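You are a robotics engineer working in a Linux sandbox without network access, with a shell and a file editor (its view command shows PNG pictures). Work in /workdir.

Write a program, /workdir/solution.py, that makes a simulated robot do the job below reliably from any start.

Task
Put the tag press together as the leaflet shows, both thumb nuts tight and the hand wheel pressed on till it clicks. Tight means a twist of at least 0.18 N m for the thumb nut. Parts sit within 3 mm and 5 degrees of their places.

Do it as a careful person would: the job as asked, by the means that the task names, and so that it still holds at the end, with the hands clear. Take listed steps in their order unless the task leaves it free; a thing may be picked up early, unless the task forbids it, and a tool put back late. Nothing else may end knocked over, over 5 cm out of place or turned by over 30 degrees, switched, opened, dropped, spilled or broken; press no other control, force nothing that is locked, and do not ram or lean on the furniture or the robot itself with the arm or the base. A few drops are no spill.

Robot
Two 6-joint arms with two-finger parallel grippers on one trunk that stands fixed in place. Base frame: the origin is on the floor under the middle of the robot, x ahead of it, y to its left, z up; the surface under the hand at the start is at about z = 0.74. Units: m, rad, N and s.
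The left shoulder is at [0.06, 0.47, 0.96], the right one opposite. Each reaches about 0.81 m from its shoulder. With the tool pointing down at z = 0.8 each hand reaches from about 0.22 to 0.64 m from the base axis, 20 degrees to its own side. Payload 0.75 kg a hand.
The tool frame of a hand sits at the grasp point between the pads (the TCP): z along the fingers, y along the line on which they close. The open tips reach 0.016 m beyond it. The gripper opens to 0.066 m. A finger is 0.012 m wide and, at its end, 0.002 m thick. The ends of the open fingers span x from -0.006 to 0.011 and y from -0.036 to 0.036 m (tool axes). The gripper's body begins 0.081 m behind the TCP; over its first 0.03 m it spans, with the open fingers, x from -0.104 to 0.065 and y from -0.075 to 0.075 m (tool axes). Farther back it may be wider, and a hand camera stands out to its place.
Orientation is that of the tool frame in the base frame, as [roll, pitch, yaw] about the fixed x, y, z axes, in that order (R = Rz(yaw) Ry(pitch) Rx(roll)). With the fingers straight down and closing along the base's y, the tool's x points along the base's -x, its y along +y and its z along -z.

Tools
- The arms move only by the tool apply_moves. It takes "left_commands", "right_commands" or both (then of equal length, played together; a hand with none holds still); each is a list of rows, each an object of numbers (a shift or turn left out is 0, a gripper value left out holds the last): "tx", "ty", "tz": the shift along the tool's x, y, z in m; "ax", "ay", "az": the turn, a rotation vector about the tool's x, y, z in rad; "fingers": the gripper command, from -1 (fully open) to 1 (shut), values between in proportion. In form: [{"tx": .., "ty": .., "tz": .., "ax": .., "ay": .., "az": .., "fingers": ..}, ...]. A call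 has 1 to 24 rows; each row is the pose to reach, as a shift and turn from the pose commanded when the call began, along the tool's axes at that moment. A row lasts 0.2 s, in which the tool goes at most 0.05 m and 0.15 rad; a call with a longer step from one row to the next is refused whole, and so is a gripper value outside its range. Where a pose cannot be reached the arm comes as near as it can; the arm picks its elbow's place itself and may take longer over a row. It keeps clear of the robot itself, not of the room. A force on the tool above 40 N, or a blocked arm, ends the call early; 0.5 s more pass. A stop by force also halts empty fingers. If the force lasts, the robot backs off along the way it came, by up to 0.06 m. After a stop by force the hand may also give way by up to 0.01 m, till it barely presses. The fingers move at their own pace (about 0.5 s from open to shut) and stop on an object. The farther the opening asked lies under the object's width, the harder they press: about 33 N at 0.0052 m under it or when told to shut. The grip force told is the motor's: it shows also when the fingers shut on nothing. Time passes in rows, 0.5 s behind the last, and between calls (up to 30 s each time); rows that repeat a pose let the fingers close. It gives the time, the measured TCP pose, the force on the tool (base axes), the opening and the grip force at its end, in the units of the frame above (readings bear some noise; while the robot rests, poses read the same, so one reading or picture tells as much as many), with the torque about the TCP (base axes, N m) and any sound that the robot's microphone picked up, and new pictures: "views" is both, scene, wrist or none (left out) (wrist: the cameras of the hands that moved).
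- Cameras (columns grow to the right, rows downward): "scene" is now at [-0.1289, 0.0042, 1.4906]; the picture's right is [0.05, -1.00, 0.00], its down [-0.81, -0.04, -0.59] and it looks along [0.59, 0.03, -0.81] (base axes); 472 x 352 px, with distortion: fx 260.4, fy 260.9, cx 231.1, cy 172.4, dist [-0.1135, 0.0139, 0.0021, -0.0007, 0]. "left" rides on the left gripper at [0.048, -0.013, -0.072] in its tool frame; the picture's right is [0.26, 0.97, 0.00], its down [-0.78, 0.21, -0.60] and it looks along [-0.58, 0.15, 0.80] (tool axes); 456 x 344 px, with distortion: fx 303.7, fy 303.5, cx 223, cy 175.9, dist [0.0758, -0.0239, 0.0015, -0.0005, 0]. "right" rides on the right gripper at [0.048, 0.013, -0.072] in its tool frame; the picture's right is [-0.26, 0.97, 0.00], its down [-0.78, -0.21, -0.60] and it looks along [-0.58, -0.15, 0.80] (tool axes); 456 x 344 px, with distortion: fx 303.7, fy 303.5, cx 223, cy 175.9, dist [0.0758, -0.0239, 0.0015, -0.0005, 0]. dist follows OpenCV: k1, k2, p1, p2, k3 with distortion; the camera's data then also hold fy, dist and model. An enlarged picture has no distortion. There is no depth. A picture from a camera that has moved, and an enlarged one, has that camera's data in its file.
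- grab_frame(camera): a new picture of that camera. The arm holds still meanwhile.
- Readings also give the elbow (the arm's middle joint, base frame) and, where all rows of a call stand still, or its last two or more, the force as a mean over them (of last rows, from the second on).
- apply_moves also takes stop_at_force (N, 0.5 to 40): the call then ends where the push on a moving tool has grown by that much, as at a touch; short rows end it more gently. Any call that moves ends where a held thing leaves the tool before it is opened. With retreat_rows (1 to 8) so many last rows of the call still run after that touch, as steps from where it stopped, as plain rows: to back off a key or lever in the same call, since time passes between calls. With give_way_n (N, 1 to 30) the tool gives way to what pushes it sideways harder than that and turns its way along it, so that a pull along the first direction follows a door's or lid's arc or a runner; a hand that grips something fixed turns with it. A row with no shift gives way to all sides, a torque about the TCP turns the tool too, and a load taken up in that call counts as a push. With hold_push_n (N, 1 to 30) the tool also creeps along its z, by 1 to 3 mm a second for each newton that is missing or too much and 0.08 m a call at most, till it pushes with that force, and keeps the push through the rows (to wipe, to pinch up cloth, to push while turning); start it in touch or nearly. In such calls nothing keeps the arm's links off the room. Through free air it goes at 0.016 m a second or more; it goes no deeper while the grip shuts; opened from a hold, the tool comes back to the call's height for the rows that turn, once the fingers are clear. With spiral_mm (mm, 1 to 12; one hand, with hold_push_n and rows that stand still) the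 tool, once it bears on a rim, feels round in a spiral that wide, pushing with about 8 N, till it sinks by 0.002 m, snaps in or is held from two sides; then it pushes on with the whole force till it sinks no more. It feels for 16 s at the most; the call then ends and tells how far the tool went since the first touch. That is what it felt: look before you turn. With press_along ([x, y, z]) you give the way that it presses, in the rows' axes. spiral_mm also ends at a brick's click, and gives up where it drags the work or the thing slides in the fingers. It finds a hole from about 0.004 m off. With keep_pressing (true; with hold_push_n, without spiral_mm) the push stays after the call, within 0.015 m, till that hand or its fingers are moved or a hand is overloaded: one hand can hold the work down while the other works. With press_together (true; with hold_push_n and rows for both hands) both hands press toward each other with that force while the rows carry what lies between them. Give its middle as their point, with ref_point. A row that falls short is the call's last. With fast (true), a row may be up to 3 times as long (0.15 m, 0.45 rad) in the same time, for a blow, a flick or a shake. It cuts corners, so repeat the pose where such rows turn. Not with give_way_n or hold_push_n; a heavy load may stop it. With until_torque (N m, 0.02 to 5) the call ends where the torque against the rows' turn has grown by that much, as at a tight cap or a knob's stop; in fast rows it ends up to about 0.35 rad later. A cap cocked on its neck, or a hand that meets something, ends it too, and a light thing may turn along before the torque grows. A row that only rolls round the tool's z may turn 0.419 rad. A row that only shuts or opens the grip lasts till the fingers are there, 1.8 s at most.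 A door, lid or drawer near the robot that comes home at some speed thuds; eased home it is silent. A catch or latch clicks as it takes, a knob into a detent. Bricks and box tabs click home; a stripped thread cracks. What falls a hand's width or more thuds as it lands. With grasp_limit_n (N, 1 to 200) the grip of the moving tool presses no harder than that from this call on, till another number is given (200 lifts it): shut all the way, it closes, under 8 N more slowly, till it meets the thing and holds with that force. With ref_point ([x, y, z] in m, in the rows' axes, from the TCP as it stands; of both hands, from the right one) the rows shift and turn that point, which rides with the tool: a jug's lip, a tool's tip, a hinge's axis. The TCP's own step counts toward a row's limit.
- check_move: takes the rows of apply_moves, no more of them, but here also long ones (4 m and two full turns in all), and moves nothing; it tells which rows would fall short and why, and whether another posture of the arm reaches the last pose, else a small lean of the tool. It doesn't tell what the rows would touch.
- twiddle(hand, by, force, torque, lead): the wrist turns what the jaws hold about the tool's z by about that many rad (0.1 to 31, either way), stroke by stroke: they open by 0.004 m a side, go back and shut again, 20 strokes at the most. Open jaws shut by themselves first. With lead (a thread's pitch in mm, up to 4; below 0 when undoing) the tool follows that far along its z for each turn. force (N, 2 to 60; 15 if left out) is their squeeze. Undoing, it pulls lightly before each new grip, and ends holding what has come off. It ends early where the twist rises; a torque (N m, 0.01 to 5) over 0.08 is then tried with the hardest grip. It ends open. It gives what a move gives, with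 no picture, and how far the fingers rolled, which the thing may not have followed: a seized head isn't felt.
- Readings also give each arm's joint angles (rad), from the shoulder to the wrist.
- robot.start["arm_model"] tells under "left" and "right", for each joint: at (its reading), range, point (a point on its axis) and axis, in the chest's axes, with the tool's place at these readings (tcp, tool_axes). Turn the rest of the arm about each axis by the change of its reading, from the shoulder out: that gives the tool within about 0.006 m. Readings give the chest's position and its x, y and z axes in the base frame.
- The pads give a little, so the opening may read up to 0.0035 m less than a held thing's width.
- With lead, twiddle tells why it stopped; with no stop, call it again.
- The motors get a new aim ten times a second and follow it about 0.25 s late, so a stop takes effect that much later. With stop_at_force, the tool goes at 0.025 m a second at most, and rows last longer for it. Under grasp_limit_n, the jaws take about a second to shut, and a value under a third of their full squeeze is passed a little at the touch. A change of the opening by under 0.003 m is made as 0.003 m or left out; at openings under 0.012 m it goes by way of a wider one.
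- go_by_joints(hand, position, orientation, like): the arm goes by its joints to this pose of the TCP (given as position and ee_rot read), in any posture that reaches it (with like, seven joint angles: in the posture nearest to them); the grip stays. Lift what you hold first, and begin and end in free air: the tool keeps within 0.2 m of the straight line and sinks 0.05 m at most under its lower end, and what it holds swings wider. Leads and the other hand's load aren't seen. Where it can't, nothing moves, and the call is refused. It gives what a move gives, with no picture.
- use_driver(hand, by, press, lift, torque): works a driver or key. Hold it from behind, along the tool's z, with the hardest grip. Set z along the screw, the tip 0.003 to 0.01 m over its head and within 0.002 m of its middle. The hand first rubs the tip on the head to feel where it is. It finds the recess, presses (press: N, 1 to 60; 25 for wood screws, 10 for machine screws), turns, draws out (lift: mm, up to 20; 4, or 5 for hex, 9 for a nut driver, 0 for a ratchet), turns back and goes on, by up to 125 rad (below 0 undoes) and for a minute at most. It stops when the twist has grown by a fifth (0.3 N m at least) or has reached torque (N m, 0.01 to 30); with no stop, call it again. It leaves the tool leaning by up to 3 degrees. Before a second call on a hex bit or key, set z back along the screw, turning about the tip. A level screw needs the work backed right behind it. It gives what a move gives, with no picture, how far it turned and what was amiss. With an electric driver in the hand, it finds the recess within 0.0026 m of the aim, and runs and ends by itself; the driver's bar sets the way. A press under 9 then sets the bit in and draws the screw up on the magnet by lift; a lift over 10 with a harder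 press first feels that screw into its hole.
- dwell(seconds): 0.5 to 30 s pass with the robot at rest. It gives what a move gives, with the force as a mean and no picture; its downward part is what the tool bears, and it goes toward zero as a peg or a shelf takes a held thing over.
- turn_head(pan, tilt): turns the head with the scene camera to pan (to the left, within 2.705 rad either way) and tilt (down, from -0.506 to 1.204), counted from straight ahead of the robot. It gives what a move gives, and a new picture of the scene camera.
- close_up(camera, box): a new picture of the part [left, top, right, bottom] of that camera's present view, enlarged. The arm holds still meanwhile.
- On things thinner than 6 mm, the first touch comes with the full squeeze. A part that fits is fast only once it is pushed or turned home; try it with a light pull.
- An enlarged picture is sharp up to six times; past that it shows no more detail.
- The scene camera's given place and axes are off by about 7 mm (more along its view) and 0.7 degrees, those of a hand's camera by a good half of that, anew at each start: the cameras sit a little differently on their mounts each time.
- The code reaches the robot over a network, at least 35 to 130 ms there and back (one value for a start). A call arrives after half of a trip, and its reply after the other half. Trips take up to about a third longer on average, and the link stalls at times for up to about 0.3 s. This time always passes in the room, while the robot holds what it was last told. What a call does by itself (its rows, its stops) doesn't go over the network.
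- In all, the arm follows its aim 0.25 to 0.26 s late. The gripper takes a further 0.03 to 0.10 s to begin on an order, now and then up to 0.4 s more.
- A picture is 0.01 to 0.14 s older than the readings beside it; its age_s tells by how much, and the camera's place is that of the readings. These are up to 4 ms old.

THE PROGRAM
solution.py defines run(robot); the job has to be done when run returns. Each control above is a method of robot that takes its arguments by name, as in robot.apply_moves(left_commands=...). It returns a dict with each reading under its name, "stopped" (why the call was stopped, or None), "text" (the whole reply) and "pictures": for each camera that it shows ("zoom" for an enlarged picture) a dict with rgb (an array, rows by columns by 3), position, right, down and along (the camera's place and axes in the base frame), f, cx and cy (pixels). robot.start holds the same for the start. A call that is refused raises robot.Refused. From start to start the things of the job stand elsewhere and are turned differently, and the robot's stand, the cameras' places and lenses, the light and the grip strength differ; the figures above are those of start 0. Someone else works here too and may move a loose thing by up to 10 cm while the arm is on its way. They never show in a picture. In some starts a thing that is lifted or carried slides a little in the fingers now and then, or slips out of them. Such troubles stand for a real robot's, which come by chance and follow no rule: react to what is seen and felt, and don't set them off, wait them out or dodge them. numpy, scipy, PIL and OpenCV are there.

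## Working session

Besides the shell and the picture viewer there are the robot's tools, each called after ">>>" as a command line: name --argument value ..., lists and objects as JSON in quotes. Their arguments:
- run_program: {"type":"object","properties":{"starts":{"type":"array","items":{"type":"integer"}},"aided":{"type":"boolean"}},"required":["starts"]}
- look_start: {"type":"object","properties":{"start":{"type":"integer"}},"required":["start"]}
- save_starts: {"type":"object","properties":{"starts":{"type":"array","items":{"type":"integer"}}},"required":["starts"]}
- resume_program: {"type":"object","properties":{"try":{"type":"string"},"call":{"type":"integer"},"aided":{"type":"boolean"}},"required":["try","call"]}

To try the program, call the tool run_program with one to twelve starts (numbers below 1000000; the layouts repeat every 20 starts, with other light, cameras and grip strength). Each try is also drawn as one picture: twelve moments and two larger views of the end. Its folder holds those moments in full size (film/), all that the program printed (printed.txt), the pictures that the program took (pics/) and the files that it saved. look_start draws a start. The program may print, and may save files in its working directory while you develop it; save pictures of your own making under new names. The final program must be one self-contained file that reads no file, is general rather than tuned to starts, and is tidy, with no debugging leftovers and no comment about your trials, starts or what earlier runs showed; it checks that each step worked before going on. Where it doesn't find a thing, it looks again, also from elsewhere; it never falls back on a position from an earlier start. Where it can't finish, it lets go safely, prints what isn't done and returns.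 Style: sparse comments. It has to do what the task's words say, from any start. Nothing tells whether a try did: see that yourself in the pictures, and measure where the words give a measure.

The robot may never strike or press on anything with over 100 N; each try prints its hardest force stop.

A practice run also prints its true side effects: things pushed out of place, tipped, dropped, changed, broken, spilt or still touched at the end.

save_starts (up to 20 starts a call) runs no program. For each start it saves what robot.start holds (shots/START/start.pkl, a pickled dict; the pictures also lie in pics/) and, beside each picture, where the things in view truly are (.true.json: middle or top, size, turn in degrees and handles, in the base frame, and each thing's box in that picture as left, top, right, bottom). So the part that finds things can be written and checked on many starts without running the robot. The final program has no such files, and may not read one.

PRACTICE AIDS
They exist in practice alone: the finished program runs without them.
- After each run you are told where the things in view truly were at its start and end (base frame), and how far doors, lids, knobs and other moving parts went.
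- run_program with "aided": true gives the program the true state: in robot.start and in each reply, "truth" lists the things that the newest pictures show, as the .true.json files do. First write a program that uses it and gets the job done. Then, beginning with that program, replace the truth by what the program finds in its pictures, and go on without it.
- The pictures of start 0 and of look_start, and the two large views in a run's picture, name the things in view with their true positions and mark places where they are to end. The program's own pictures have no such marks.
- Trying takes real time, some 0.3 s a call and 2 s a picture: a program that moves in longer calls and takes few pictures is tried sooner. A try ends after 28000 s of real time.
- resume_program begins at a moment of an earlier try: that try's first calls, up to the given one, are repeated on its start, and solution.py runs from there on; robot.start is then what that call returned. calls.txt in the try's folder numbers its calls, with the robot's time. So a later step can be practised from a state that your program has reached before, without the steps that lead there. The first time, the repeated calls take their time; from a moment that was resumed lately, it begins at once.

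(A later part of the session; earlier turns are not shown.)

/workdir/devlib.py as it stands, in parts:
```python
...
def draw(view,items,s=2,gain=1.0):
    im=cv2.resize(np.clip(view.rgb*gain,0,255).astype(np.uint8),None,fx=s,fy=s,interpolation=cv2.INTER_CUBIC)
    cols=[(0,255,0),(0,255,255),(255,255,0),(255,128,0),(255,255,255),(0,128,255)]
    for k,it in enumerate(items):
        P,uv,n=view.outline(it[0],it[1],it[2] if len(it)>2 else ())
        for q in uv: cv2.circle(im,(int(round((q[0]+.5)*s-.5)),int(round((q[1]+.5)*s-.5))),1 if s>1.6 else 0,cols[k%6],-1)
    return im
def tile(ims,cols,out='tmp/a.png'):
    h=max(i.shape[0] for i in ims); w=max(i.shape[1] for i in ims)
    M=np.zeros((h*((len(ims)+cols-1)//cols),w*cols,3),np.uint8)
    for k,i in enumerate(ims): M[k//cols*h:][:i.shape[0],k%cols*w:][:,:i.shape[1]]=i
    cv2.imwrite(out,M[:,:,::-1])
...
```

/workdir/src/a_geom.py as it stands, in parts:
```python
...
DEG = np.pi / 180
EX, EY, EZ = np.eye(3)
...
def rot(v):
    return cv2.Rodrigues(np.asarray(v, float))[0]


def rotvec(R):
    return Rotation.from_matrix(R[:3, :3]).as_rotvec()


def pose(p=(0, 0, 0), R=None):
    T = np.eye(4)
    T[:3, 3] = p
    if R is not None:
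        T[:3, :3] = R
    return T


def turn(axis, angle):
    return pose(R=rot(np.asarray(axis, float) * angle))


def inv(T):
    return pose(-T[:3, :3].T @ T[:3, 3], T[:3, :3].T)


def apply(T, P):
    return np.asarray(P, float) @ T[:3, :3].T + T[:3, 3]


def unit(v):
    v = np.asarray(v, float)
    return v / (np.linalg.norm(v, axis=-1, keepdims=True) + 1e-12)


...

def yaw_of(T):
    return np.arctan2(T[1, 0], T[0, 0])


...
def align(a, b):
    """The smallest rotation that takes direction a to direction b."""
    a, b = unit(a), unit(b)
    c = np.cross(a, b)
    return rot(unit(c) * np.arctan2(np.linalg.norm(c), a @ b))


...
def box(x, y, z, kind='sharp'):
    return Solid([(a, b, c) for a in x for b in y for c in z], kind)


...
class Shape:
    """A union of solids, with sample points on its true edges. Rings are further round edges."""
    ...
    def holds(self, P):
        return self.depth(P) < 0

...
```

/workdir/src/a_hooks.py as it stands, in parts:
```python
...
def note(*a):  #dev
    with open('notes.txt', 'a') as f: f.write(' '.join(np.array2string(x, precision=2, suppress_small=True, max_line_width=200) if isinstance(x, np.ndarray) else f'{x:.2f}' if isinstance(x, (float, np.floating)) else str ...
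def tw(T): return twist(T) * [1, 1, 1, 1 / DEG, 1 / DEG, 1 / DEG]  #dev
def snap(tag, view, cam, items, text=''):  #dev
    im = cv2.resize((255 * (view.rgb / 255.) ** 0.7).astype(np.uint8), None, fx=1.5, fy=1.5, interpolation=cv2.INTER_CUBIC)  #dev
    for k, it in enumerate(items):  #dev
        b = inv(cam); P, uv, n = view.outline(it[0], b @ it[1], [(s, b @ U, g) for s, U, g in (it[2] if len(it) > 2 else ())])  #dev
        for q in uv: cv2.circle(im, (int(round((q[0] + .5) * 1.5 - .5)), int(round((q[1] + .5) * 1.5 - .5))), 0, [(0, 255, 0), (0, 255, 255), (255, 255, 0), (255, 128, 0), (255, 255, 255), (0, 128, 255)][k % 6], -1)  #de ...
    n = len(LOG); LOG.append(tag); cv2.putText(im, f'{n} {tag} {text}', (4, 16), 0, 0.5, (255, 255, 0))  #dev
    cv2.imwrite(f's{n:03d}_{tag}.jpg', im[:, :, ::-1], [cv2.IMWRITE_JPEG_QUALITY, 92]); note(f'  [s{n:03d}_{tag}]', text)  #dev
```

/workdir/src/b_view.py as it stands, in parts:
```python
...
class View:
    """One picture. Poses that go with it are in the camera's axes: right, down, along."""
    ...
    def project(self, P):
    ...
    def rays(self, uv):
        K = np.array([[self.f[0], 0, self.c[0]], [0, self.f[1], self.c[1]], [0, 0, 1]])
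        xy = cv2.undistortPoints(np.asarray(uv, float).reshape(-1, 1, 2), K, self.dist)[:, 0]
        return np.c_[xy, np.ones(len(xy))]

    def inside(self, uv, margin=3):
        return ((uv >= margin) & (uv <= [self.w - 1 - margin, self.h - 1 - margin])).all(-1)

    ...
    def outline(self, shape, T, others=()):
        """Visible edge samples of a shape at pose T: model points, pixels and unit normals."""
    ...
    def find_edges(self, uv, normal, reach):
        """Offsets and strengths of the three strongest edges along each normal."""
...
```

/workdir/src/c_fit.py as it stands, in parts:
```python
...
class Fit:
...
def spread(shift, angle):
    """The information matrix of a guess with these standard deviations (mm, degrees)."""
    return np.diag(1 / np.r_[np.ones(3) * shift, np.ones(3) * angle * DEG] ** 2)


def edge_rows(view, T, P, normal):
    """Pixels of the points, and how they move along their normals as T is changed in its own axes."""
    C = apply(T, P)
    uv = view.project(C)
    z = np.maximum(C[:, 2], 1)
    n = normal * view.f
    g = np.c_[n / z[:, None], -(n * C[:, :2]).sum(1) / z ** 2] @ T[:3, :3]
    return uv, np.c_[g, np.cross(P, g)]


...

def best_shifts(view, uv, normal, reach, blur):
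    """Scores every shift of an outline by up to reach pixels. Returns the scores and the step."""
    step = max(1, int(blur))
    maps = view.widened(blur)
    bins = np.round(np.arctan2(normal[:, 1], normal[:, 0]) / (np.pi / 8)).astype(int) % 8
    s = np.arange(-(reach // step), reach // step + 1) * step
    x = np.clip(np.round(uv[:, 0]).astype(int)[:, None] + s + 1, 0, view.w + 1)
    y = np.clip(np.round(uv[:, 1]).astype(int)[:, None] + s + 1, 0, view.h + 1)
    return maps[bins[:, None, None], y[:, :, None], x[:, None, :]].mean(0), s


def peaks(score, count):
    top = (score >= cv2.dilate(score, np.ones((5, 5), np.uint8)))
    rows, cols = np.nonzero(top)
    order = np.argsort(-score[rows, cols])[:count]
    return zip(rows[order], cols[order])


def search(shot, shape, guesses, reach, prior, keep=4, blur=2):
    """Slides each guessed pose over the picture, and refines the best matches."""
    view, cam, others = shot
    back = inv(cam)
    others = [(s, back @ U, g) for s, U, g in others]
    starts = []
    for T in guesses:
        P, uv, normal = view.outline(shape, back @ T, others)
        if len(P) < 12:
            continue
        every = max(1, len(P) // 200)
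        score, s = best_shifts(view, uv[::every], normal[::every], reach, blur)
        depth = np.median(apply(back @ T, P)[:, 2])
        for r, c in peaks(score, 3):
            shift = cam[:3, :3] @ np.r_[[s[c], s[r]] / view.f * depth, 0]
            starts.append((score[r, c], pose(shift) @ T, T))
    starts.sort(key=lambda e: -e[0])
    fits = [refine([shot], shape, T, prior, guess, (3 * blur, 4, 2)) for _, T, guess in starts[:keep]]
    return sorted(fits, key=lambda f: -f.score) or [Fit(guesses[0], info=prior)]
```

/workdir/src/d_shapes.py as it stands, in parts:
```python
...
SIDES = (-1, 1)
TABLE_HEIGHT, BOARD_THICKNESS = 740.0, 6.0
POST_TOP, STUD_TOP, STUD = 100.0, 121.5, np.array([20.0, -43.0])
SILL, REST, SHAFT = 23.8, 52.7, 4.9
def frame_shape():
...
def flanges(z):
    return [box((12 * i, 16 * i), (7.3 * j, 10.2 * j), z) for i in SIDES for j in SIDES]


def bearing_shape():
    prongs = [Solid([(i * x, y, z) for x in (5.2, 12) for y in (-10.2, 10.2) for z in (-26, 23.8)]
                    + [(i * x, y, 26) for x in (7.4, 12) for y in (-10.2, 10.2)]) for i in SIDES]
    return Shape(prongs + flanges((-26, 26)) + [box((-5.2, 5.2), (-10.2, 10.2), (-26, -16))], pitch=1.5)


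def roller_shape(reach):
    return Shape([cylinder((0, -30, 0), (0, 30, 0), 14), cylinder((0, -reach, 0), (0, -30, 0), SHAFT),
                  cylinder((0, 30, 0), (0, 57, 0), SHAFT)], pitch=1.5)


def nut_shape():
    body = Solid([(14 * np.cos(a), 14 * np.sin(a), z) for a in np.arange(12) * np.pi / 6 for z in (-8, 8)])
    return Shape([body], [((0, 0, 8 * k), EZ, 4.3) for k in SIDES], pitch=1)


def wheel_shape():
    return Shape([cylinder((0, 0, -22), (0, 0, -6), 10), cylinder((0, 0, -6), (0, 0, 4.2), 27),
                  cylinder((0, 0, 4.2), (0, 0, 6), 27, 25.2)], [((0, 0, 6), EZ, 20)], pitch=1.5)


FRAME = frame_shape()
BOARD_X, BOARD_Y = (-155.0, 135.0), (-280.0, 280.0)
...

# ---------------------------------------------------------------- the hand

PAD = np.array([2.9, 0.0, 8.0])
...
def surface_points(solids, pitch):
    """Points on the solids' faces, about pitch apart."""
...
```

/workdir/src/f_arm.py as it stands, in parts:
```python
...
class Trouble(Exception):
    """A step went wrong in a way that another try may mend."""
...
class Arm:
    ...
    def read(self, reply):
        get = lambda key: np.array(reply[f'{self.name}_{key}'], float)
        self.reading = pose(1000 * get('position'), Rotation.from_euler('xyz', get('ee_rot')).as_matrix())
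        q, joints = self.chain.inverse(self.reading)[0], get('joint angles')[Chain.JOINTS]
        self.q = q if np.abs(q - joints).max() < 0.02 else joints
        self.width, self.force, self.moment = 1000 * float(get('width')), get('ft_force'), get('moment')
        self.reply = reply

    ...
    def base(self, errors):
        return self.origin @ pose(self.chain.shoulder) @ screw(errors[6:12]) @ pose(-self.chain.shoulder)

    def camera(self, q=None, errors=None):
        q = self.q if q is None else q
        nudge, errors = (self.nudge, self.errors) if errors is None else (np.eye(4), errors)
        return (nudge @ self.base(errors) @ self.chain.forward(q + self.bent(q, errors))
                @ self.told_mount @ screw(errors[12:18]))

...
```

View /workdir/tmp/a.png

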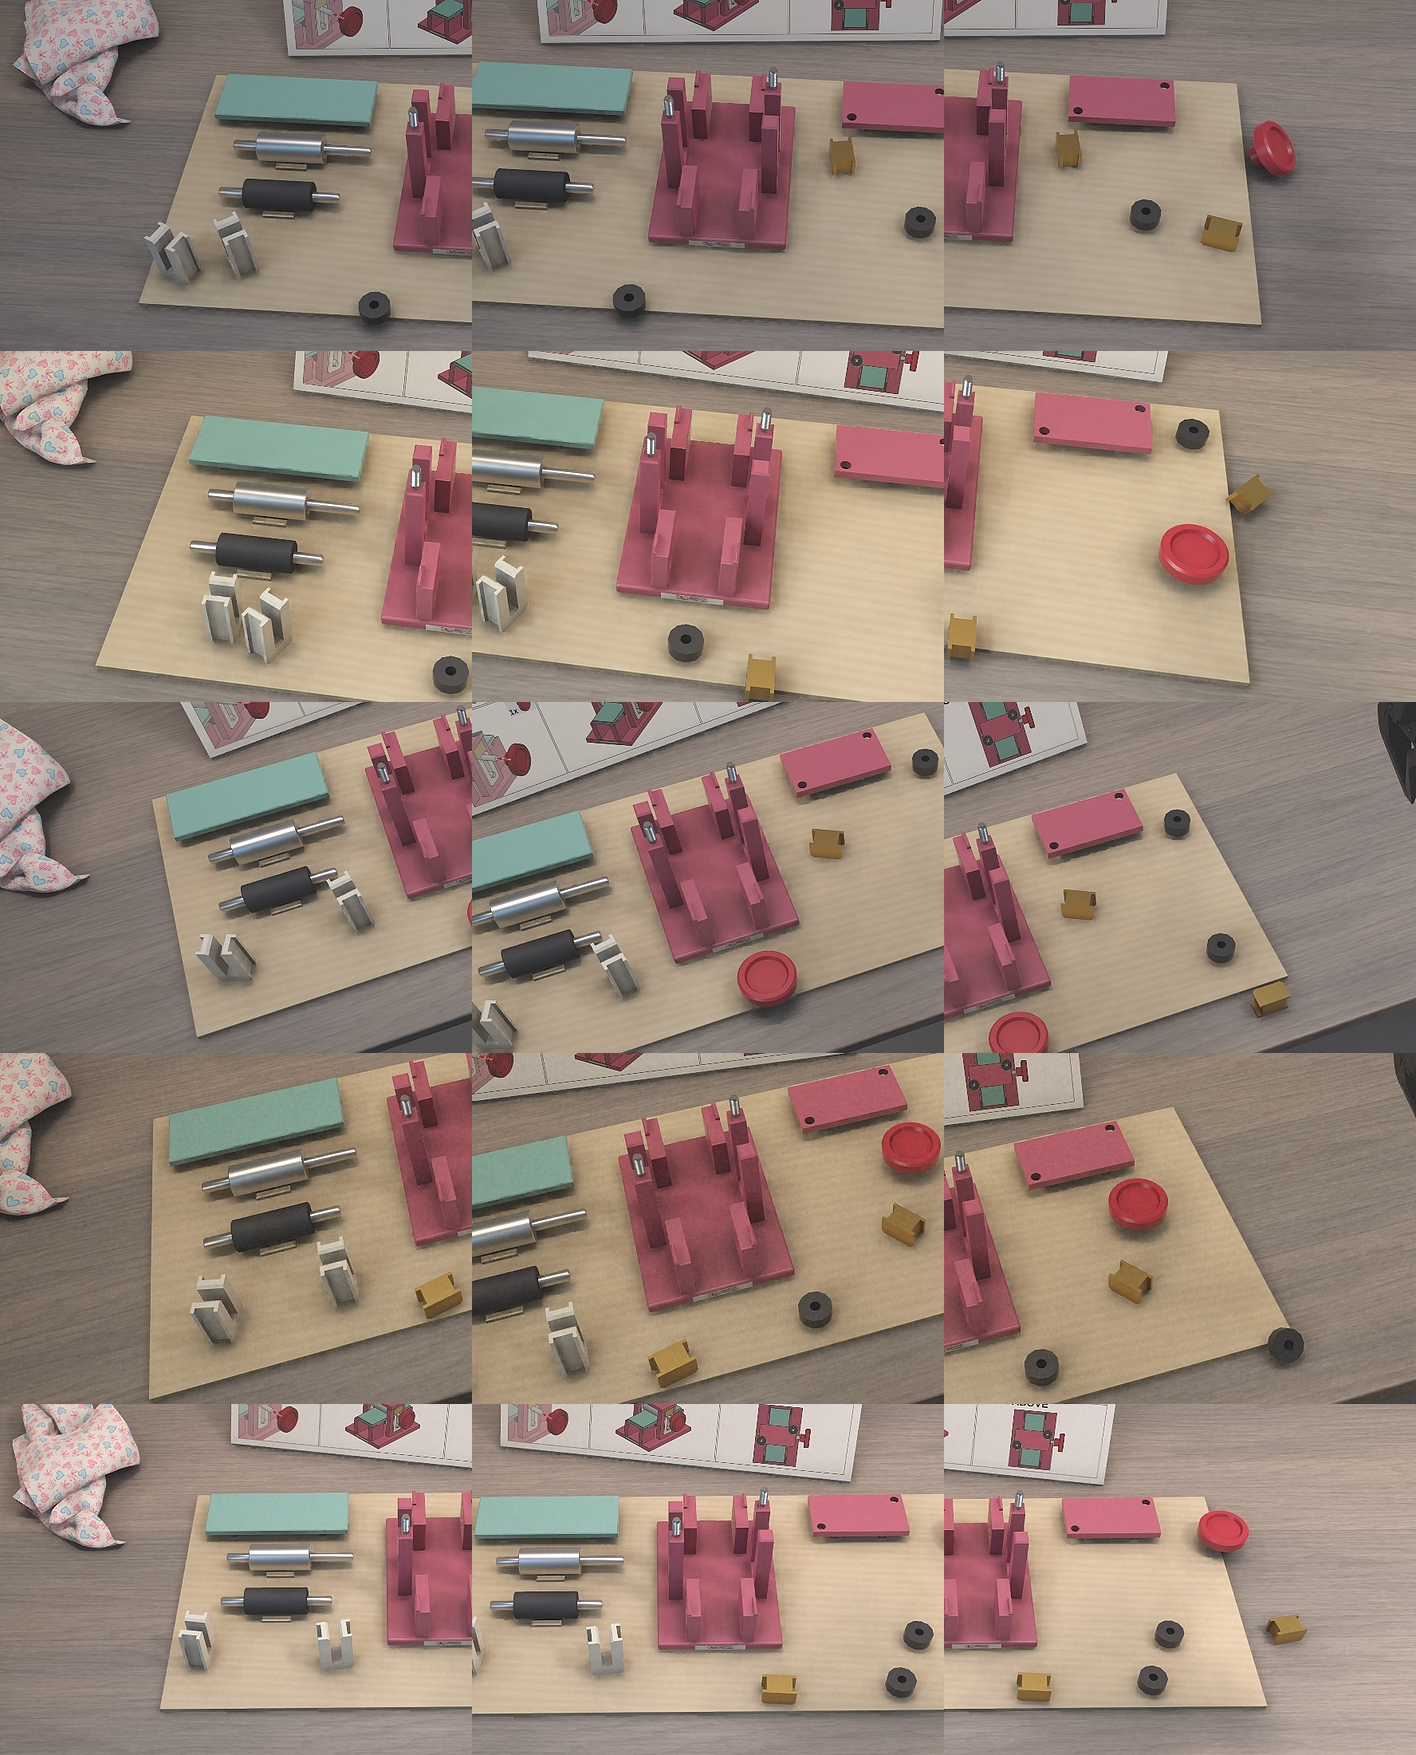

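View /workdir/tmp/b.png

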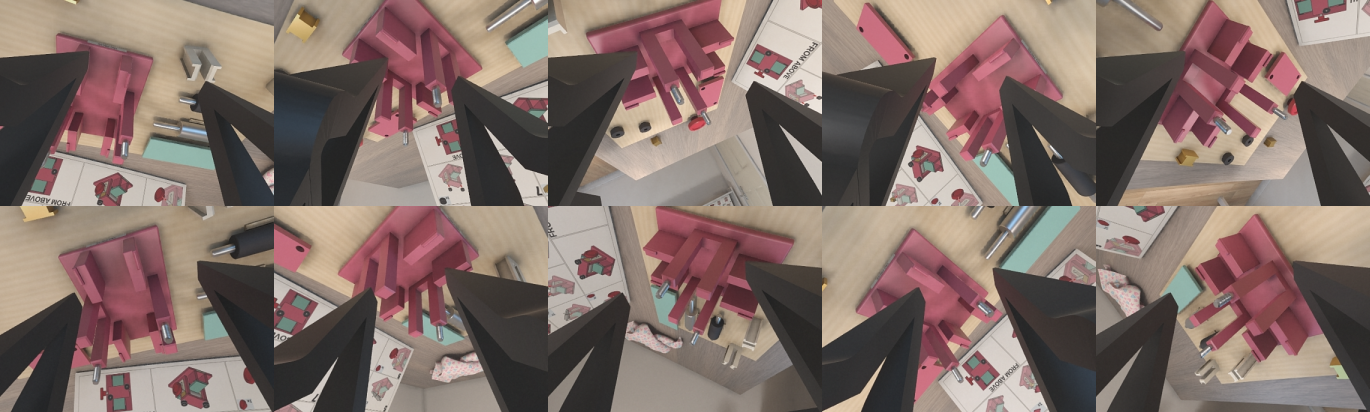

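```bash
cd /workdir && python3 - <<'E'
s=open('src/d_shapes.py').read()
a=s.index("FRAME = frame_shape()"); b=s.index("# ---------------------------------------------------------------- the hand")
s=s[:a]+'''def plate_shape(x, y, holes=()):
    return Shape([box((-x, x), (-y, y), (-4, 4))], [((*c, 4), EZ, 4.7) for c in holes], pitch=2)


FRAME = frame_shape()
BOARD_HALF, BOARD_MIDDLE = np.array([145.0, 280.0]), np.array([-10.0, 0.0])
BOARD = Shape([box(*(BOARD_MIDDLE + np.outer(SIDES, BOARD_HALF)).T, (-BOARD_THICKNESS, 0))], pitch=5)
WORLD = np.eye(4)


'''+s[b:]
open('src/d_shapes.py','w').write(s)
E
cat > src/d_zkinds.py <<'E'


# ---------------------------------------------------------------- kinds of parts

class Grip:
    """The tool's pose in a part's axes: pads at centre, closing along across, fingers along toward."""

    def __init__(self, centre, across, toward, width, cost=0.0):
        across, toward = unit(across), unit(toward)
        self.T = pose(centre, np.c_[np.cross(across, toward), across, toward]) @ pose(-PAD)
        self.centre, self.width, self.cost = np.asarray(centre, float), width, cost


def grips(centres, across, toward, width, tilts):
    """Grips at each (centre, cost), tilted about the closing line, with the hand either way round."""
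    return [Grip(c, way * np.asarray(across), rot(np.asarray(across) * tilt * DEG) @ toward, width, cost)
            for c, cost in centres for tilt in tilts for way in SIDES]


def turns(axis, count):
    return [turn(axis, 2 * np.pi * k / count) for k in range(count)]


class Kind:
    """colour is the tone against the board's and its spread; lies are the ways it can lie on a flat top."""

    def __init__(self, name, shape, colour, twins, lies, grips, seats, lift=0.0):
        self.name, self.shape, self.grips, self.seats, self.lift = name, shape, grips, seats, lift
        self.colour, self.tolerance = np.array(colour, float)
        self.twins = np.array(twins)
        self.lies = [pose((0, 0, -apply(T, shape.points)[:, 2].min())) @ T for T in lies]
        self.radius = np.linalg.norm(shape.points, axis=1).max()
        self.points = surface_points(shape.solids, 4)
        self.tools = self.twins[None] @ np.array([g.T for g in grips])[:, None]


class Part:
    def __init__(self, kind, T):
        self.kind, self.T, self.seat = kind, T, None


UPRIGHT, ON_SIDE, ON_END, UPSIDE_DOWN = np.eye(4), turn(EX, np.pi / 2), turn(EY, np.pi / 2), turn(EX, np.pi)
HALF_TURN = turns(EZ, 2)
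TILTS = range(-60, 61, 5)
ROLLER_GRIPS = [((0, y, 0), abs(y) / 40) for y in (-20, -10, 0, 10, 20)]
GREY = (0, 0, 0), (1, 1, 1)

BEARING = Kind('forked bearing', bearing_shape(), GREY, HALF_TURN, [UPRIGHT, ON_SIDE, ON_END, UPSIDE_DOWN],
               grips([((10, 0, 16), 0), ((-10, 0, 16), 0)], EY, -EZ, 20.4, TILTS)
               + grips([((9, 0, -12), 1)], EY, -EX, 20.4, TILTS)
               + grips([((0, 7, 12), 1.5), ((0, 7, -12), 1.5)], EX, -EY, 32, TILTS),
               [pose((0, 43 * j, SILL + 26)) for j in SIDES])
BLACK_ROLLER = Kind('black roller', roller_shape(57), GREY, [a @ b for a in turns(EY, 36) for b in HALF_TURN], [UPRIGHT],
                    grips(ROLLER_GRIPS, EX, -EZ, 28, range(0, 56, 5)), [pose((0, 0, SILL + 10 + SHAFT))])
BED = Kind('bed plate', plate_shape(78, 29), GREY, HALF_TURN, [UPRIGHT],
           grips([((x, 0, 6), (-x - 35) / 30) for x in (-35, -45, -55)], EY, -EZ, 58, TILTS),
           [pose((0, 0, REST + 4))], lift=10)
STEEL_ROLLER = Kind('steel roller', roller_shape(78), GREY, turns(EY, 36), [UPRIGHT],
                    grips(ROLLER_GRIPS, EX, -EZ, 28, range(-55, 56, 5)), [pose((0, 0, REST + 22))])
BLOCK = Kind('brass block', Shape([box((-12, 12), (-10.2, 10.2), (-9.5, 9.5))] + flanges((-9.5, 9.5)), pitch=1), GREY,
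             [a @ b for a in HALF_TURN for b in turns(EX, 2)], [UPRIGHT, ON_SIDE, ON_END],
             grips([((0, 0, 4), 0), ((0, 0, 7.5), 0.4), ((-7, 0, 6), 0.5)], EY, -EZ, 20.4, TILTS)
             + grips([((6, 0, 0), 1)], EY, -EX, 20.4, range(0, 31, 5))
             + grips([((0, 7, 3), 1), ((0, 7, -3), 1)], EX, -EY, 32, range(0, 56, 5)),
             [pose((0, 43 * j, REST + 22 + SHAFT + 9.5)) for j in SIDES])
BRIDGE = Kind('bridge', plate_shape(28, 52, [STUD, -STUD]), GREY, HALF_TURN, [UPRIGHT],
              grips([((0, 0, 2), 0), ((0, -12, 2), 0.2), ((0, -24, 2), 0.6)], EX, -EZ, 56, TILTS),
              [pose((0, 0, POST_TOP + 4))], lift=10)
NUT = Kind('thumb nut', nut_shape(), GREY, [a @ b for a in turns(EZ, 12) for b in turns(EX, 2)], [UPRIGHT, ON_SIDE],
           grips([((0, 0, 4), 0)], rot(EZ * 15 * DEG) @ EY, -EZ, 27, range(0, 51, 5)),
           [pose((*(j * STUD), POST_TOP + 16)) for j in SIDES])
WHEEL = Kind('hand wheel', wheel_shape(), GREY, turns(EZ, 24), [UPRIGHT, turn(EX, 45 * DEG), UPSIDE_DOWN],
             grips([((0, 0, 0), 0)], EY, -EZ, 54, range(0, 91, 5)), [pose((0, -86, REST + 22)) @ turn(EX, np.pi / 2)])
KINDS = BEARING, BLACK_ROLLER, BED, STEEL_ROLLER, BLOCK, BRIDGE, NUT, WHEEL
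E
cat >> src/b_view.py <<'E'

    def cover(self, shape, T):
        """The pixels that a shape covers."""
        mask = np.zeros((self.h, self.w), np.uint8)
        for s in shape.solids:
            C = apply(T, s.points)
            if C[:, 2].min() > 5:
                cv2.fillConvexPoly(mask, cv2.convexHull(np.round(self.project(C) * 4).astype(np.int32)), 1, shift=2)
        return mask > 0
E
cat > a10.py <<'E'
from devlib import *
names={'forked bearing':BEARING,'brass pressure block':BLOCK,'black roller':BLACK_ROLLER,'steel roller':STEEL_ROLLER,'press bed plate':BED,'press bridge':BRIDGE,'thumb nut':NUT,'hand wheel':WHEEL}
def true_parts(things,F):
    out=[]
    for t in things:
        k=names.get(t['name'])
        if not k: continue
        p=1000*np.array(t['centre'])-F[:3,3]; yaw=t['yaw']*DEG
        if k in(BEARING,BLOCK,BRIDGE,BED): yaw+=np.pi/2
        if k is STEEL_ROLLER: p[1]+=10.5
        if k is WHEEL: p[2]+=8
        out.append((k,pose(p,rot(EZ*yaw)),t['tilt']))
    return out
if __name__=='__main__':
  acc={}
  for s in (0,7,13,16,18):
    out,cal,F,st=pickle.load(open(f'runs/010_start{s}/log.pkl','rb'))
    V=[View(o['pictures']['zoom']) for o in out[1:]]
    f=search((V[0],V[0].told,[]),FRAME,[F],30,spread(10,1))[0]; cam=inv(f.T)@V[0].told
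    print(s,f.score,tw(inv(F)@f.T))
    board=np.median(V[0].tone[V[0].cover(BOARD,inv(cam))&~V[0].cover(FRAME,inv(cam))],0); print('board',board)
    P=true_parts(st['truth'],F)
    for v in V:
        for k,T,tilt in P+[(type('K',(),dict(name='frame',shape=FRAME)),WORLD,0)]:
            if tilt not in(0,90) or (tilt and k is BLOCK): continue
            m=cv2.erode(v.cover(k.shape,inv(cam)@T).astype(np.uint8),np.ones((3,3)))>0
            if m.sum()>200: acc.setdefault(k.name,[]).append(np.r_[np.median(v.tone[m],0)-board,v.tone[m].std(0)])
        m=~v.cover(BOARD,inv(cam)); m[:150]=0; acc.setdefault('table',[]).append(np.r_[np.median(v.tone[m],0)-board,v.tone[m].std(0)])
    if s==7: tile([draw(v,[(k.shape,inv(cam)@T) for k,T,_ in P]+[(FRAME,inv(cam)),(BOARD,inv(cam))],s=1.5) for v in V[1:]],2)
  for k,a in acc.items(): a=np.array(a); print(k,len(a),a.mean(0),'between',a[:,:3].std(0))
E
python3 a10.py
```

```text
0 0.6043360803174639 [ -1.36 -10.42   2.89   0.23  -0.11  -0.67]
board [5.03 0.1  0.14]
7 0.5984315216891805 [ 0.28  7.46  1.8  -0.53 -0.13  0.71]
board [5.19 0.12 0.2 ]
13 0.6510152485897621 [ 4.36  0.07  2.61 -0.17 -0.78  0.09]
board [5.1  0.12 0.17]
16 0.61959753938279 [4.37 5.09 8.24 0.05 0.01 0.27]
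board [5.05 0.15 0.24]
18 0.609805039363386 [-2.82 -9.21 -4.31 -0.4   0.3  -0.17]
board [5.23 0.13 0.17]
forked bearing 17 [-0.23 -0.08 -0.1   0.25  0.03  0.03] between [0.06 0.02 0.02]
brass block 14 [-0.36  0.13  0.38  0.16  0.03  0.08] between [0.1  0.01 0.02]
black roller 10 [-0.78 -0.1  -0.2   0.3   0.04  0.05] between [0.02 0.   0.01]
steel roller 10 [-0.28 -0.09 -0.14  0.27  0.08  0.09] between [0.02 0.01 0.02]
bed plate 10 [-0.02 -0.37 -0.11  0.16  0.04  0.01] between [0.03 0.01 0.01]
bridge 10 [-0.17  0.54 -0.34  0.15  0.05  0.04] between [0.01 0.01 0.01]
thumb nut 16 [-0.68 -0.07 -0.17  0.18  0.03  0.05] between [0.05 0.01 0.01]
frame 15 [-0.41  0.51 -0.31  0.18  0.11  0.05] between [0.02 0.02 0.  ]
table 15 [-0.2  -0.04 -0.13  0.12  0.03  0.03] between [0.05 0.01 0.01]
hand wheel 6 [-0.43  0.91 -0.31  0.1   0.12  0.05] between [0.03 0.09 0.02]
```

View /workdir/tmp/a.png

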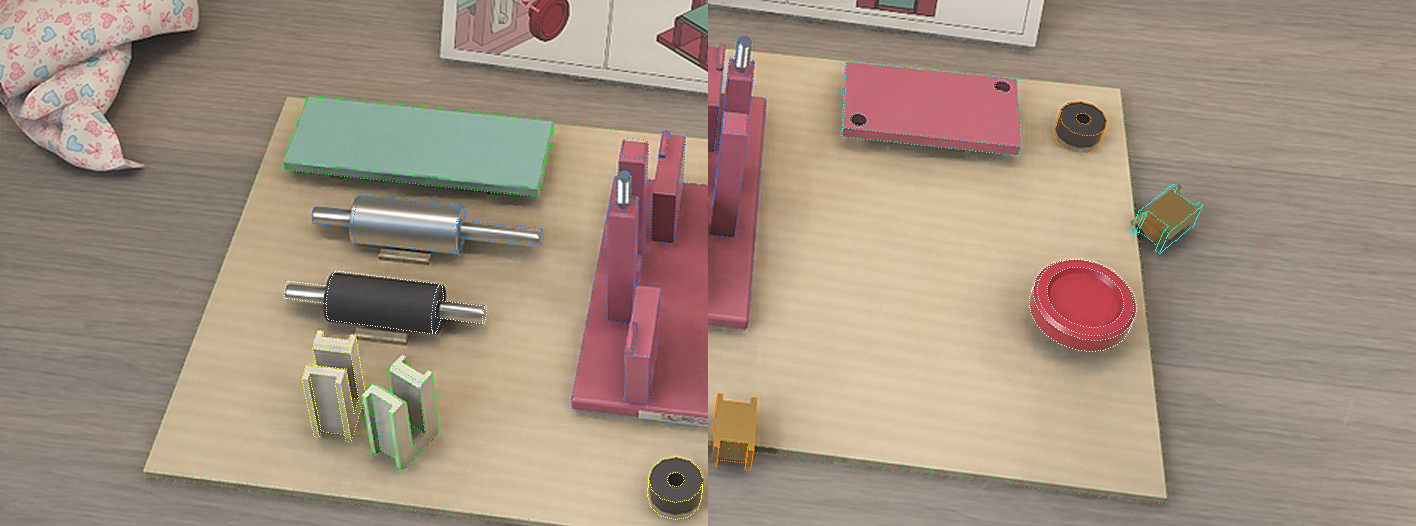

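```bash
cd /workdir && python3 - <<'E'
s=open('src/d_zkinds.py').read()
s=s.replace("GREY = (0, 0, 0), (1, 1, 1)\n","""GREY, STEEL = ((-0.23, -0.08, -0.11), (0.35, 0.05, 0.05)), ((-0.28, -0.09, -0.15), (0.45, 0.08, 0.09))
BLACK, BRASS = ((-0.78, -0.08, -0.19), (0.22, 0.07, 0.08)), ((-0.36, 0.13, 0.38), (0.35, 0.08, 0.15))
PINK, RED = ((-0.3, 0.53, -0.33), (0.35, 0.14, 0.08)), ((-0.43, 0.9, -0.31), (0.35, 0.2, 0.1))
TEAL = (-0.05, -0.37, -0.11), (0.3, 0.1, 0.07)
""")
for k,c in (("roller_shape(57), ",'BLACK'),("plate_shape(78, 29), ",'TEAL'),("roller_shape(78), ",'STEEL'),("pitch=1), ",'BRASS'),("-STUD]), ",'PINK'),("nut_shape(), ",'BLACK'),("wheel_shape(), ",'RED')):
    s=s.replace(k+'GREY',k+c)
s=s.replace("""        self.tools = self.twins[None] @ np.array([g.T for g in grips])[:, None]
""","""        self.tools = self.twins[None] @ np.array([g.T for g in grips])[:, None]

    def yaws(self, lie, step):
        \"\"\"Turns about the vertical that give different looks.\"\"\"
        turned = lie @ self.twins @ inv(lie)
        return np.arange(0, 2 * np.pi / (turned[:, 2, 2] > 0.999).sum() - 1e-6, step * DEG)

    def levelled(self, T):
        \"\"\"The nearest pose that lies flat (on a top at height 0), and the angle to it.\"\"\"
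        ups = np.array([(lie @ self.twins)[:, 2, :3] for lie in self.lies])
        i, j = np.unravel_index((ups @ T[2, :3]).argmax(), ups.shape[:2])
        up = T[:3, :3] @ ups[i, j]
        return pose((*T[:2, 3], self.lies[i][2, 3]), align(up, EZ) @ T[:3, :3]), np.arccos(min(up[2], 1))
""")
open('src/d_zkinds.py','w').write(s)

s=open('src/c_fit.py').read()
s=s.replace('''    """The information matrix of a guess with these standard deviations (mm, degrees)."""''','''    """The information matrix of a guess with these standard deviations (mm, degrees), one or three each."""''')
a=s.index('def edge_rows'); b=s.index('def best_shifts')
s=s[:a]+'''def edge_rows(view, cam, T, P, normal):
    """Pixels of the points, and how they move along their normals as the pose T is nudged."""
    C = apply(inv(cam) @ T, P)
    z = np.maximum(C[:, 2], 1)
    n = normal * view.f
    g = np.c_[n / z[:, None], -(n * C[:, :2]).sum(1) / z ** 2] @ cam[:3, :3].T
    return view.project(C), np.c_[g, np.cross(P @ T[:3, :3].T, g)]


def refine(shots, shape, T, prior, guess=None, reaches=(6, 3, 2)):
    """Fits a shape's pose to the edges in several pictures, each as (view, its pose, occluders)."""
    guess = T if guess is None else guess
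    H, score, count = 0 * prior, 0.0, 0
    for reach in reaches:
        found = []
        for view, cam, others in shots:
            back = inv(cam)
            P, uv, normal = view.outline(shape, back @ T, [(s, back @ U, g) for s, U, g in others])
            if len(P):
                found.append((view, cam, P, uv, normal) + view.find_edges(uv, normal, reach + 1))
        count = sum(len(f[2]) for f in found)
        if count < 8:
            return Fit(T, 0.0, count, 0 * prior)
        for width in np.geomspace(reach + 1, max(reach / 2, 1.3), 4):
            H, b, score = 0 * prior, -prior @ offset(T, guess), 0.0
            for view, cam, P, uv, normal, shifts, strength in found:
                now, J = edge_rows(view, cam, T, P, normal)
                gap = shifts - ((now - uv) * normal).sum(1)[:, None]
                weight = strength / (strength + 0.02) * np.maximum(1 - (gap / width) ** 2, 0) ** 2
                weight[strength < 0.008] = 0
                k = np.arange(len(P)), weight.argmax(1)
                w = weight[k] * min(1.0, 60 / len(P) + 0.1)
                H = H + (J.T * w) @ J / (width / 2) ** 2
                b = b + (J.T * w) @ gap[k] / (width / 2) ** 2
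                score += weight[k].sum()
            T = nudged(T, np.linalg.solve(H + prior, b))
    return Fit(T, score / count, count, H)


'''+s[b:]
s=s.replace("or [Fit(guesses[0], info=prior)]","or [Fit(guesses[0], info=0 * prior)]")
open('src/c_fit.py','w').write(s)
s=open('src/a_geom.py').read()
s=s.replace('''def yaw_of(T):''','''def offset(T, base):
    """The shift and the turn, in the outer axes, that take the pose base to T."""
    return np.r_[T[:3, 3] - base[:3, 3], rotvec(T[:3, :3] @ base[:3, :3].T)]


def nudged(T, x):
    return pose(T[:3, 3] + x[:3], rot(x[3:]) @ T[:3, :3])


def yaw_of(T):''')
open('src/a_geom.py','w').write(s)
E
cat > src/g_scene.py <<'E'


# ---------------------------------------------------------------- finding things with the scene camera

class Scene:
    """Where everything is. The frame's axes serve as the world's: the board's top is at height 0."""
    NEAR = (-20, 0), (-20, 200), (-20, -220)
    FAR = (-230, 230), (-230, -230), (0, 480), (0, -480)

    def __init__(self, robot):
        self.robot, self.parts = robot, []
        self.origin = self.wide = self.camera = self.board_tone = None

    def things(self, *skip):
        return [(FRAME, WORLD)] + [(p.kind.shape, p.T) for p in self.parts if p not in skip]

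    def seated(self):
        return [p for p in self.parts if p.seat is not None]

    def support(self, xy):
        """The height of the top that a thing would lie on there."""
        column = np.c_[np.tile(xy[:2], (112, 1)), np.arange(112) + 0.5]
        solid = FRAME.holds(column)
        for p in self.seated():
            solid |= p.kind.shape.holds(apply(inv(p.T), column))
        if solid.any():
            return column[solid, 2].max() + 0.5
        return 0.0 if (np.abs(xy[:2] - BOARD_MIDDLE) < BOARD_HALF).all() else -BOARD_THICKNESS

    def close_up(self, pixel, zoom):
        size = np.array([self.wide.w, self.wide.h])
        half = size / zoom / 2
        middle = np.clip(pixel, half, size - half)
        box = [int(v) for v in np.r_[middle - half, middle + half]]
        return View(self.robot.close_up(camera='scene', box=box)['pictures']['zoom'])

    def close_up_of(self, point, zoom=4):
        return self.close_up(self.wide.project(apply(inv(self.camera), point)), zoom)

    def find_frame(self):
        for pan, tilt in ((0, 0.95), (0.5, 0.9), (-0.5, 0.9), (0, 0.7)):
            self.wide = wide = View(self.robot.turn_head(pan=pan, tilt=tilt)['pictures']['scene'])
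            tone = wide.tone - np.median(wide.tone, (0, 1))
            pink = cv2.blur(((tone[..., 1] > 0.3) & (tone[..., 2] < 0)).astype(np.float32), (21, 21))
            for row, col in peaks(pink, 3, 21):
                view = self.close_up(np.array([col, row]), 4)
                middle = on_level(wide, wide.told, (col, row), TABLE_HEIGHT + 40)
                guesses = [pose((*middle[:2], TABLE_HEIGHT + BOARD_THICKNESS), rot(EZ * yaw * DEG))
                           for yaw in range(-40, 41, 5)]
                fit = search((view, view.told, []), FRAME, guesses, 40, spread((30, 30, 8), (0.8, 0.8, 10)))[0]
                snap('frame', view, view.told, [(FRAME, fit.T)], f'{fit.score:.2f}')  #dev
                if fit.score > 0.43:
                    self.origin = inv(pose((*fit.T[:2, 3], TABLE_HEIGHT + BOARD_THICKNESS), rot(EZ * yaw_of(fit.T))))
                    self.camera = inv(fit.T) @ view.told
                    bare = view.cover(BOARD, inv(self.camera)) & ~view.cover(FRAME, inv(self.camera))
                    self.board_tone = np.median(view.tone[bare], 0)
                    return
        raise Trouble('the press frame was not found')

    def foreground(self, view):
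        """The pixels that show neither board, table, frame nor a seated part."""
        back, tone = inv(self.camera), view.tone - self.board_tone
        board = view.cover(BOARD, back).astype(np.uint8)
        table = np.median(tone[board == 0], 0) if (board == 0).any() else np.zeros(3)
        rim = np.ones((7, 7), np.uint8)
        known = (cv2.dilate(board, rim) > 0) & (np.linalg.norm(tone / (0.3, 0.06, 0.06), axis=2) < 1)
        known |= (cv2.erode(board, rim) == 0) & (np.linalg.norm((tone - table) / (0.17, 0.07, 0.07), axis=2) < 1)
        for shape, T, colour in [(FRAME, WORLD, PINK)] + [(p.kind.shape, p.T, p.kind.colour) for p in self.seated()]:
            known |= (cv2.dilate(view.cover(shape, back @ T).astype(np.uint8), rim) > 0) & (likeness(tone, colour) > 0.02)
        return ~known

    def lying_poses(self, kind, view, cam, pixel, step):
        """The poses in which a part seen at this pixel may lie."""
        guesses = []
        for lie in kind.lies:
            turned = [turn(EZ, yaw) @ lie for yaw in kind.yaws(lie, step)]
            for level in (-BOARD_THICKNESS, 0, 12, REST + 8, POST_TOP + 8):
                spot = on_level(view, cam, pixel, level + lie[2, 3])
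                if abs(self.support(spot) - level) < 2:
                    guesses += [pose((*spot[:2], max(level, kind.lift))) @ T for T in turned]
            spot = on_level(view, cam, pixel, lie[2, 3] - 2)
            out = spot[:2] - BOARD_MIDDLE
            for k in np.nonzero(np.abs(np.abs(out) - BOARD_HALF) < kind.radius)[0]:
                if lie is kind.lies[0] and kind.radius < 40:
                    axis = np.cross(EZ, np.eye(3)[k] * np.sign(out[k]))
                    guesses += [pose(spot, rot(axis * tilt * DEG) @ T[:3, :3]) for T in turned for tilt in (20, 40)]
        return guesses

    def candidates(self, kind, view, free):
        match = likeness(view.tone - self.board_tone, kind.colour)
        size = int(min(kind.radius, 40) * 1.3 * view.f[0] / np.linalg.norm(self.camera[:3, 3])) | 1
        blurred = cv2.GaussianBlur((match * free).astype(np.float32), (0, 0), size / 3)
        found = []
        for row, col in peaks(blurred, 2 + len(kind.seats), size):
            spot = on_level(view, self.camera, (col, row), 15)
            if blurred[row, col] < 0.12 or spot[0] > 200:
                continue
            guesses = self.lying_poses(kind, view, self.camera, (col, row), 15 if kind.radius < 40 else 6)
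            shot = view, self.camera, [(s, T, 0.5) for s, T in self.things()]
            for fit in search(shot, kind.shape, guesses or [pose(spot)], int(kind.radius / 2 + 6),
                              spread((15, 15, 1.5), (4, 4, 15)), keep=8):
                covered = view.cover(kind.shape, inv(self.camera) @ fit.T)
                whole = view.inside(view.project(apply(inv(self.camera) @ fit.T, kind.shape.points))).mean()
                if covered.any():
                    fit.score *= whole * np.sqrt(min(1, (match * (0.3 + 0.7 * free))[covered].mean() / 0.55))
                    found.append(fit)
        return found

    def survey(self):
        """Looks for every part that is not yet in its seat."""
        views = []
        for spots in (self.NEAR, self.FAR):
            views += [self.close_up_of((*spot, 20)) for spot in spots]
            self.parts = self.seated()
            free = [self.foreground(view) for view in views]
            for kind in (BED, BRIDGE, WHEEL, BLOCK, BLACK_ROLLER, STEEL_ROLLER, NUT, BEARING):
                if not self.missing(kind):
                    continue
                fits = [fit for view, mask in zip(views, free) for fit in self.candidates(kind, view, mask)]
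                for fit in sorted(fits, key=lambda f: -f.score):
                    core = apply(fit.T, 0.8 * kind.points[::5])
                    if any(s.holds(apply(inv(T), core)).mean() > 0.08 for s, T in self.things()):
                        continue
                    note('survey', kind.name, fit.score, fit.count, tw(fit.T), 'taken' if fit.score > 0.3 and self.missing(kind) else '')  #dev
                    if fit.score < 0.3 or not self.missing(kind):
                        break
                    self.parts.append(Part(kind, fit.T))
                    for view, mask in zip(views, free):
                        mask &= ~view.cover(kind.shape, inv(self.camera) @ fit.T)
            if not any(self.missing(kind) for kind in KINDS):
                break
        for view in views[1:]: snap('survey', view, self.camera, self.things())  #dev

    def missing(self, kind):
        return len(kind.seats) - sum(p.kind is kind for p in self.parts)
E
python3 - <<'E'
s=open('/workdir/src/c_fit.py').read()
s=s.replace('''def peaks(score, count):
    top = (score >= cv2.dilate(score, np.ones((5, 5), np.uint8)))
    rows, cols = np.nonzero(top)
    order = np.argsort(-score[rows, cols])[:count]
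    return zip(rows[order], cols[order])
''','''def peaks(score, count, apart=2):
    """Rows and columns of the highest local peaks."""
    score = np.where(score >= cv2.dilate(score, np.ones((3, 3), np.uint8)), score, -1)
    found = []
    while len(found) < count and score.max() > 0:
        row, col = np.unravel_index(score.argmax(), score.shape)
        score[max(row - apart, 0):row + apart + 1, max(col - apart, 0):col + apart + 1] = -1
        found.append((row, col))
    return found
''')
s+='''

def on_level(view, cam, pixel, height):
    """The point at this height that a pixel shows."""
    ray = cam[:3, :3] @ view.rays(pixel)[0]
    return cam[:3, 3] + ray * (height - cam[2, 3]) / min(ray[2], -0.05)


def likeness(tone, colour):
    return np.exp(-0.5 * (((tone - colour[0]) / colour[1]) ** 2).sum(-1))
'''
open('/workdir/src/c_fit.py','w').write(s)
s=open('/workdir/src/d_zkinds.py').read()
s=s.replace("        self.colour, self.tolerance = np.array(colour, float)\n        self.twins = np.array(twins)\n","        self.colour, self.twins = np.array(colour), np.array(twins)\n")
open('/workdir/src/d_zkinds.py','w').write(s)
E
cat > t_survey.py <<'E'
from a10 import *
import os,devlib
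os.makedirs('tmp/w',exist_ok=True)
class Fake:
    def __init__(s,out): s.out=out; s.k=0
    def turn_head(s,**k): return s.out[0]
    def close_up(s,**k): s.k+=1; return s.out[[1,1,2,3,1,1,1,1][s.k-1]]
for s in map(int,sys.argv[1:]):
    out,cal,F,st=pickle.load(open(f'/workdir/runs/010_start{s}/log.pkl','rb')); os.chdir('/workdir/tmp/w'); open('notes.txt','w')
    t=time.time(); sc=Scene(Fake(out)); sc.find_frame(); sc.survey(); print(s,time.time()-t,tw(sc.origin@F))
    P=true_parts(st['truth'],F)
    for l in open('notes.txt'): print(l[:100].rstrip()) if 'survey ' in l else 0
    print([ (p.kind.name[:7],round(float(min(np.linalg.norm(p.T[:3,3]-T[:3,3]) for k,T,_ in P if k is p.kind)),1)) for p in sc.parts])
E
python3 t_survey.py 0 7
```

```text
0 18.414133071899414 [ 1.21 10.44  0.    0.    0.    0.68]
survey bed plate 0.59 333 [ 90.21 182.21  13.22   0.44  -0.04  90.28] taken
survey bed plate 0.10 333 [ 40.75 178.61  13.33  -0.47   5.46  97.68]
survey bridge 0.86 280 [  88.28 -160.11   13.29   -0.1    -0.12   -0.08] taken
survey bridge 0.06 282 [ 145.69 -162.59   14.5     2.48   -3.34  175.23]
survey hand wheel 0.63 452 [  26.9  -303.62   22.91   43.71   -3.88   -1.25] taken
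survey brass block 0.72 325 [ -66.97 -249.49    8.74   -0.13    0.27   75.69] taken
survey brass block 0.60 294 [  22.56 -109.22    9.53   -1.81   -0.47    8.4 ] taken
survey black roller 0.47 255 [-35.54 174.35  13.9    1.57  -0.     1.18] taken
survey black roller 0.20 247 [-158.49   48.56   13.59    0.09    0.      0.01]
survey steel roller 0.25 286 [ -99.92  247.69   13.51    0.19   -0.7  -150.12]
survey thumb nut 0.63 187 [-153.71   68.22    7.86    1.98    0.99    1.29] taken
survey thumb nut 0.62 188 [ -51.8  -181.18    8.04   -0.3     1.07    5.43] taken
survey thumb nut 0.17 186 [176.26 368.88   8.21  -0.95   3.26   0.01]
survey forked bearing 0.67 420 [-119.37  250.46   26.15    0.13   -0.07   65.58] taken
survey forked bearing 0.65 416 [-106.3   197.29   26.24    0.21   -0.07   33.54] taken
survey bed plate 0.59 333 [ 90.21 182.21  13.22   0.44  -0.04  90.28] taken
survey bed plate 0.10 333 [ 40.75 178.61  13.33  -0.47   5.46  97.68]
survey bridge 0.86 280 [  88.28 -160.11   13.29   -0.1    -0.12   -0.08] taken
survey bridge 0.06 282 [ 145.69 -162.59   14.5     2.48   -3.34  175.23]
survey hand wheel 0.63 452 [  26.9  -303.62   22.91   43.71   -3.88   -1.25] taken
survey brass block 0.72 325 [ -66.97 -249.49    8.74   -0.13    0.27   75.69] taken
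survey brass block 0.60 294 [  22.56 -109.22    9.53   -1.81   -0.47    8.4 ] taken
survey black roller 0.47 255 [-35.54 174.35  13.9    1.57  -0.     1.18] taken
survey black roller 0.20 247 [-158.49   48.56   13.59    0.09    0.      0.01]
survey steel roller 0.25 286 [ -99.92  247.69   13.51    0.19   -0.7  -150.12]
survey thumb nut 0.63 187 [-153.71   68.22    7.86    1.98    0.99    1.29] taken
survey thumb nut 0.62 188 [ -51.8  -181.18    8.04   -0.3     1.07    5.43] taken
survey thumb nut 0.17 186 [176.26 368.88   8.21  -0.95   3.26   0.01]
survey forked bearing 0.67 420 [-119.37  250.46   26.15    0.13   -0.07   65.58] taken
survey forked bearing 0.65 416 [-106.3   197.29   26.24    0.21   -0.07   33.54] taken
[('bed pla', 0.8), ('bridge', 0.8), ('hand wh', 8.1), ('brass b', 0.6), ('brass b', 0.7), ('black r', 0.9), ('thumb n', 0.8), ('thumb n', 0.8), ('forked ', 0.6), ('forked ', 0.5)]
7 7.925731420516968 [-0.47 -7.47  0.    0.    0.   -0.72]
survey bed plate 0.56 333 [ 89.99 182.04  12.99   0.23   0.2   90.18] taken
survey bridge 0.82 280 [  88.98 -159.89   12.89   -0.25   -0.01   -0.1 ] taken
survey hand wheel 0.71 489 [ -54.14 -238.83   21.91   -0.09   -0.02   -0.67] taken
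survey brass block 0.71 303 [-153.66  -59.37    9.21   -0.99   -1.6     0.77] taken
survey brass block 0.63 324 [  26.22 -294.32    7.51    4.    -28.3   137.6 ] taken
survey black roller 0.52 249 [ -35.46  173.6    13.76   -0.05    0.62 -179.6 ] taken
survey black roller 0.16 162 [  82.95 -240.55   13.9    -2.84   -0.04    2.41]
survey steel roller 0.30 186 [ 172.   -197.87   13.39    0.4     4.59  172.14] taken
survey steel roller 0.20 275 [-94.64 160.14  13.91   2.69  -1.64 -64.45]
survey thumb nut 0.64 187 [  90.21 -249.6     7.71   -0.11    0.72   -3.19] taken
survey thumb nut 0.54 187 [-130.78   -0.28    8.13   -0.46    1.22  -11.02] taken
survey thumb nut 0.17 160 [148.44 377.55  14.16  85.49  26.42  24.17]
survey forked bearing 0.67 415 [-105.17  184.77   26.22    0.21   -0.47    0.17] taken
survey forked bearing 0.55 426 [-117.65  145.6    26.26    0.81    0.33  153.28] taken
survey forked bearing 0.31 271 [186.9   52.54  10.    -5.87 121.71 124.46]
[('bed pla', 1.0), ('bridge', 1.5), ('hand wh', 0.2), ('brass b', 0.5), ('brass b', 1.8), ('black r', 1.5), ('steel r', 400.3), ('thumb n', 0.5), ('thumb n', 0.8), ('forked ', 0.4), ('forked ', 0.8)]
```

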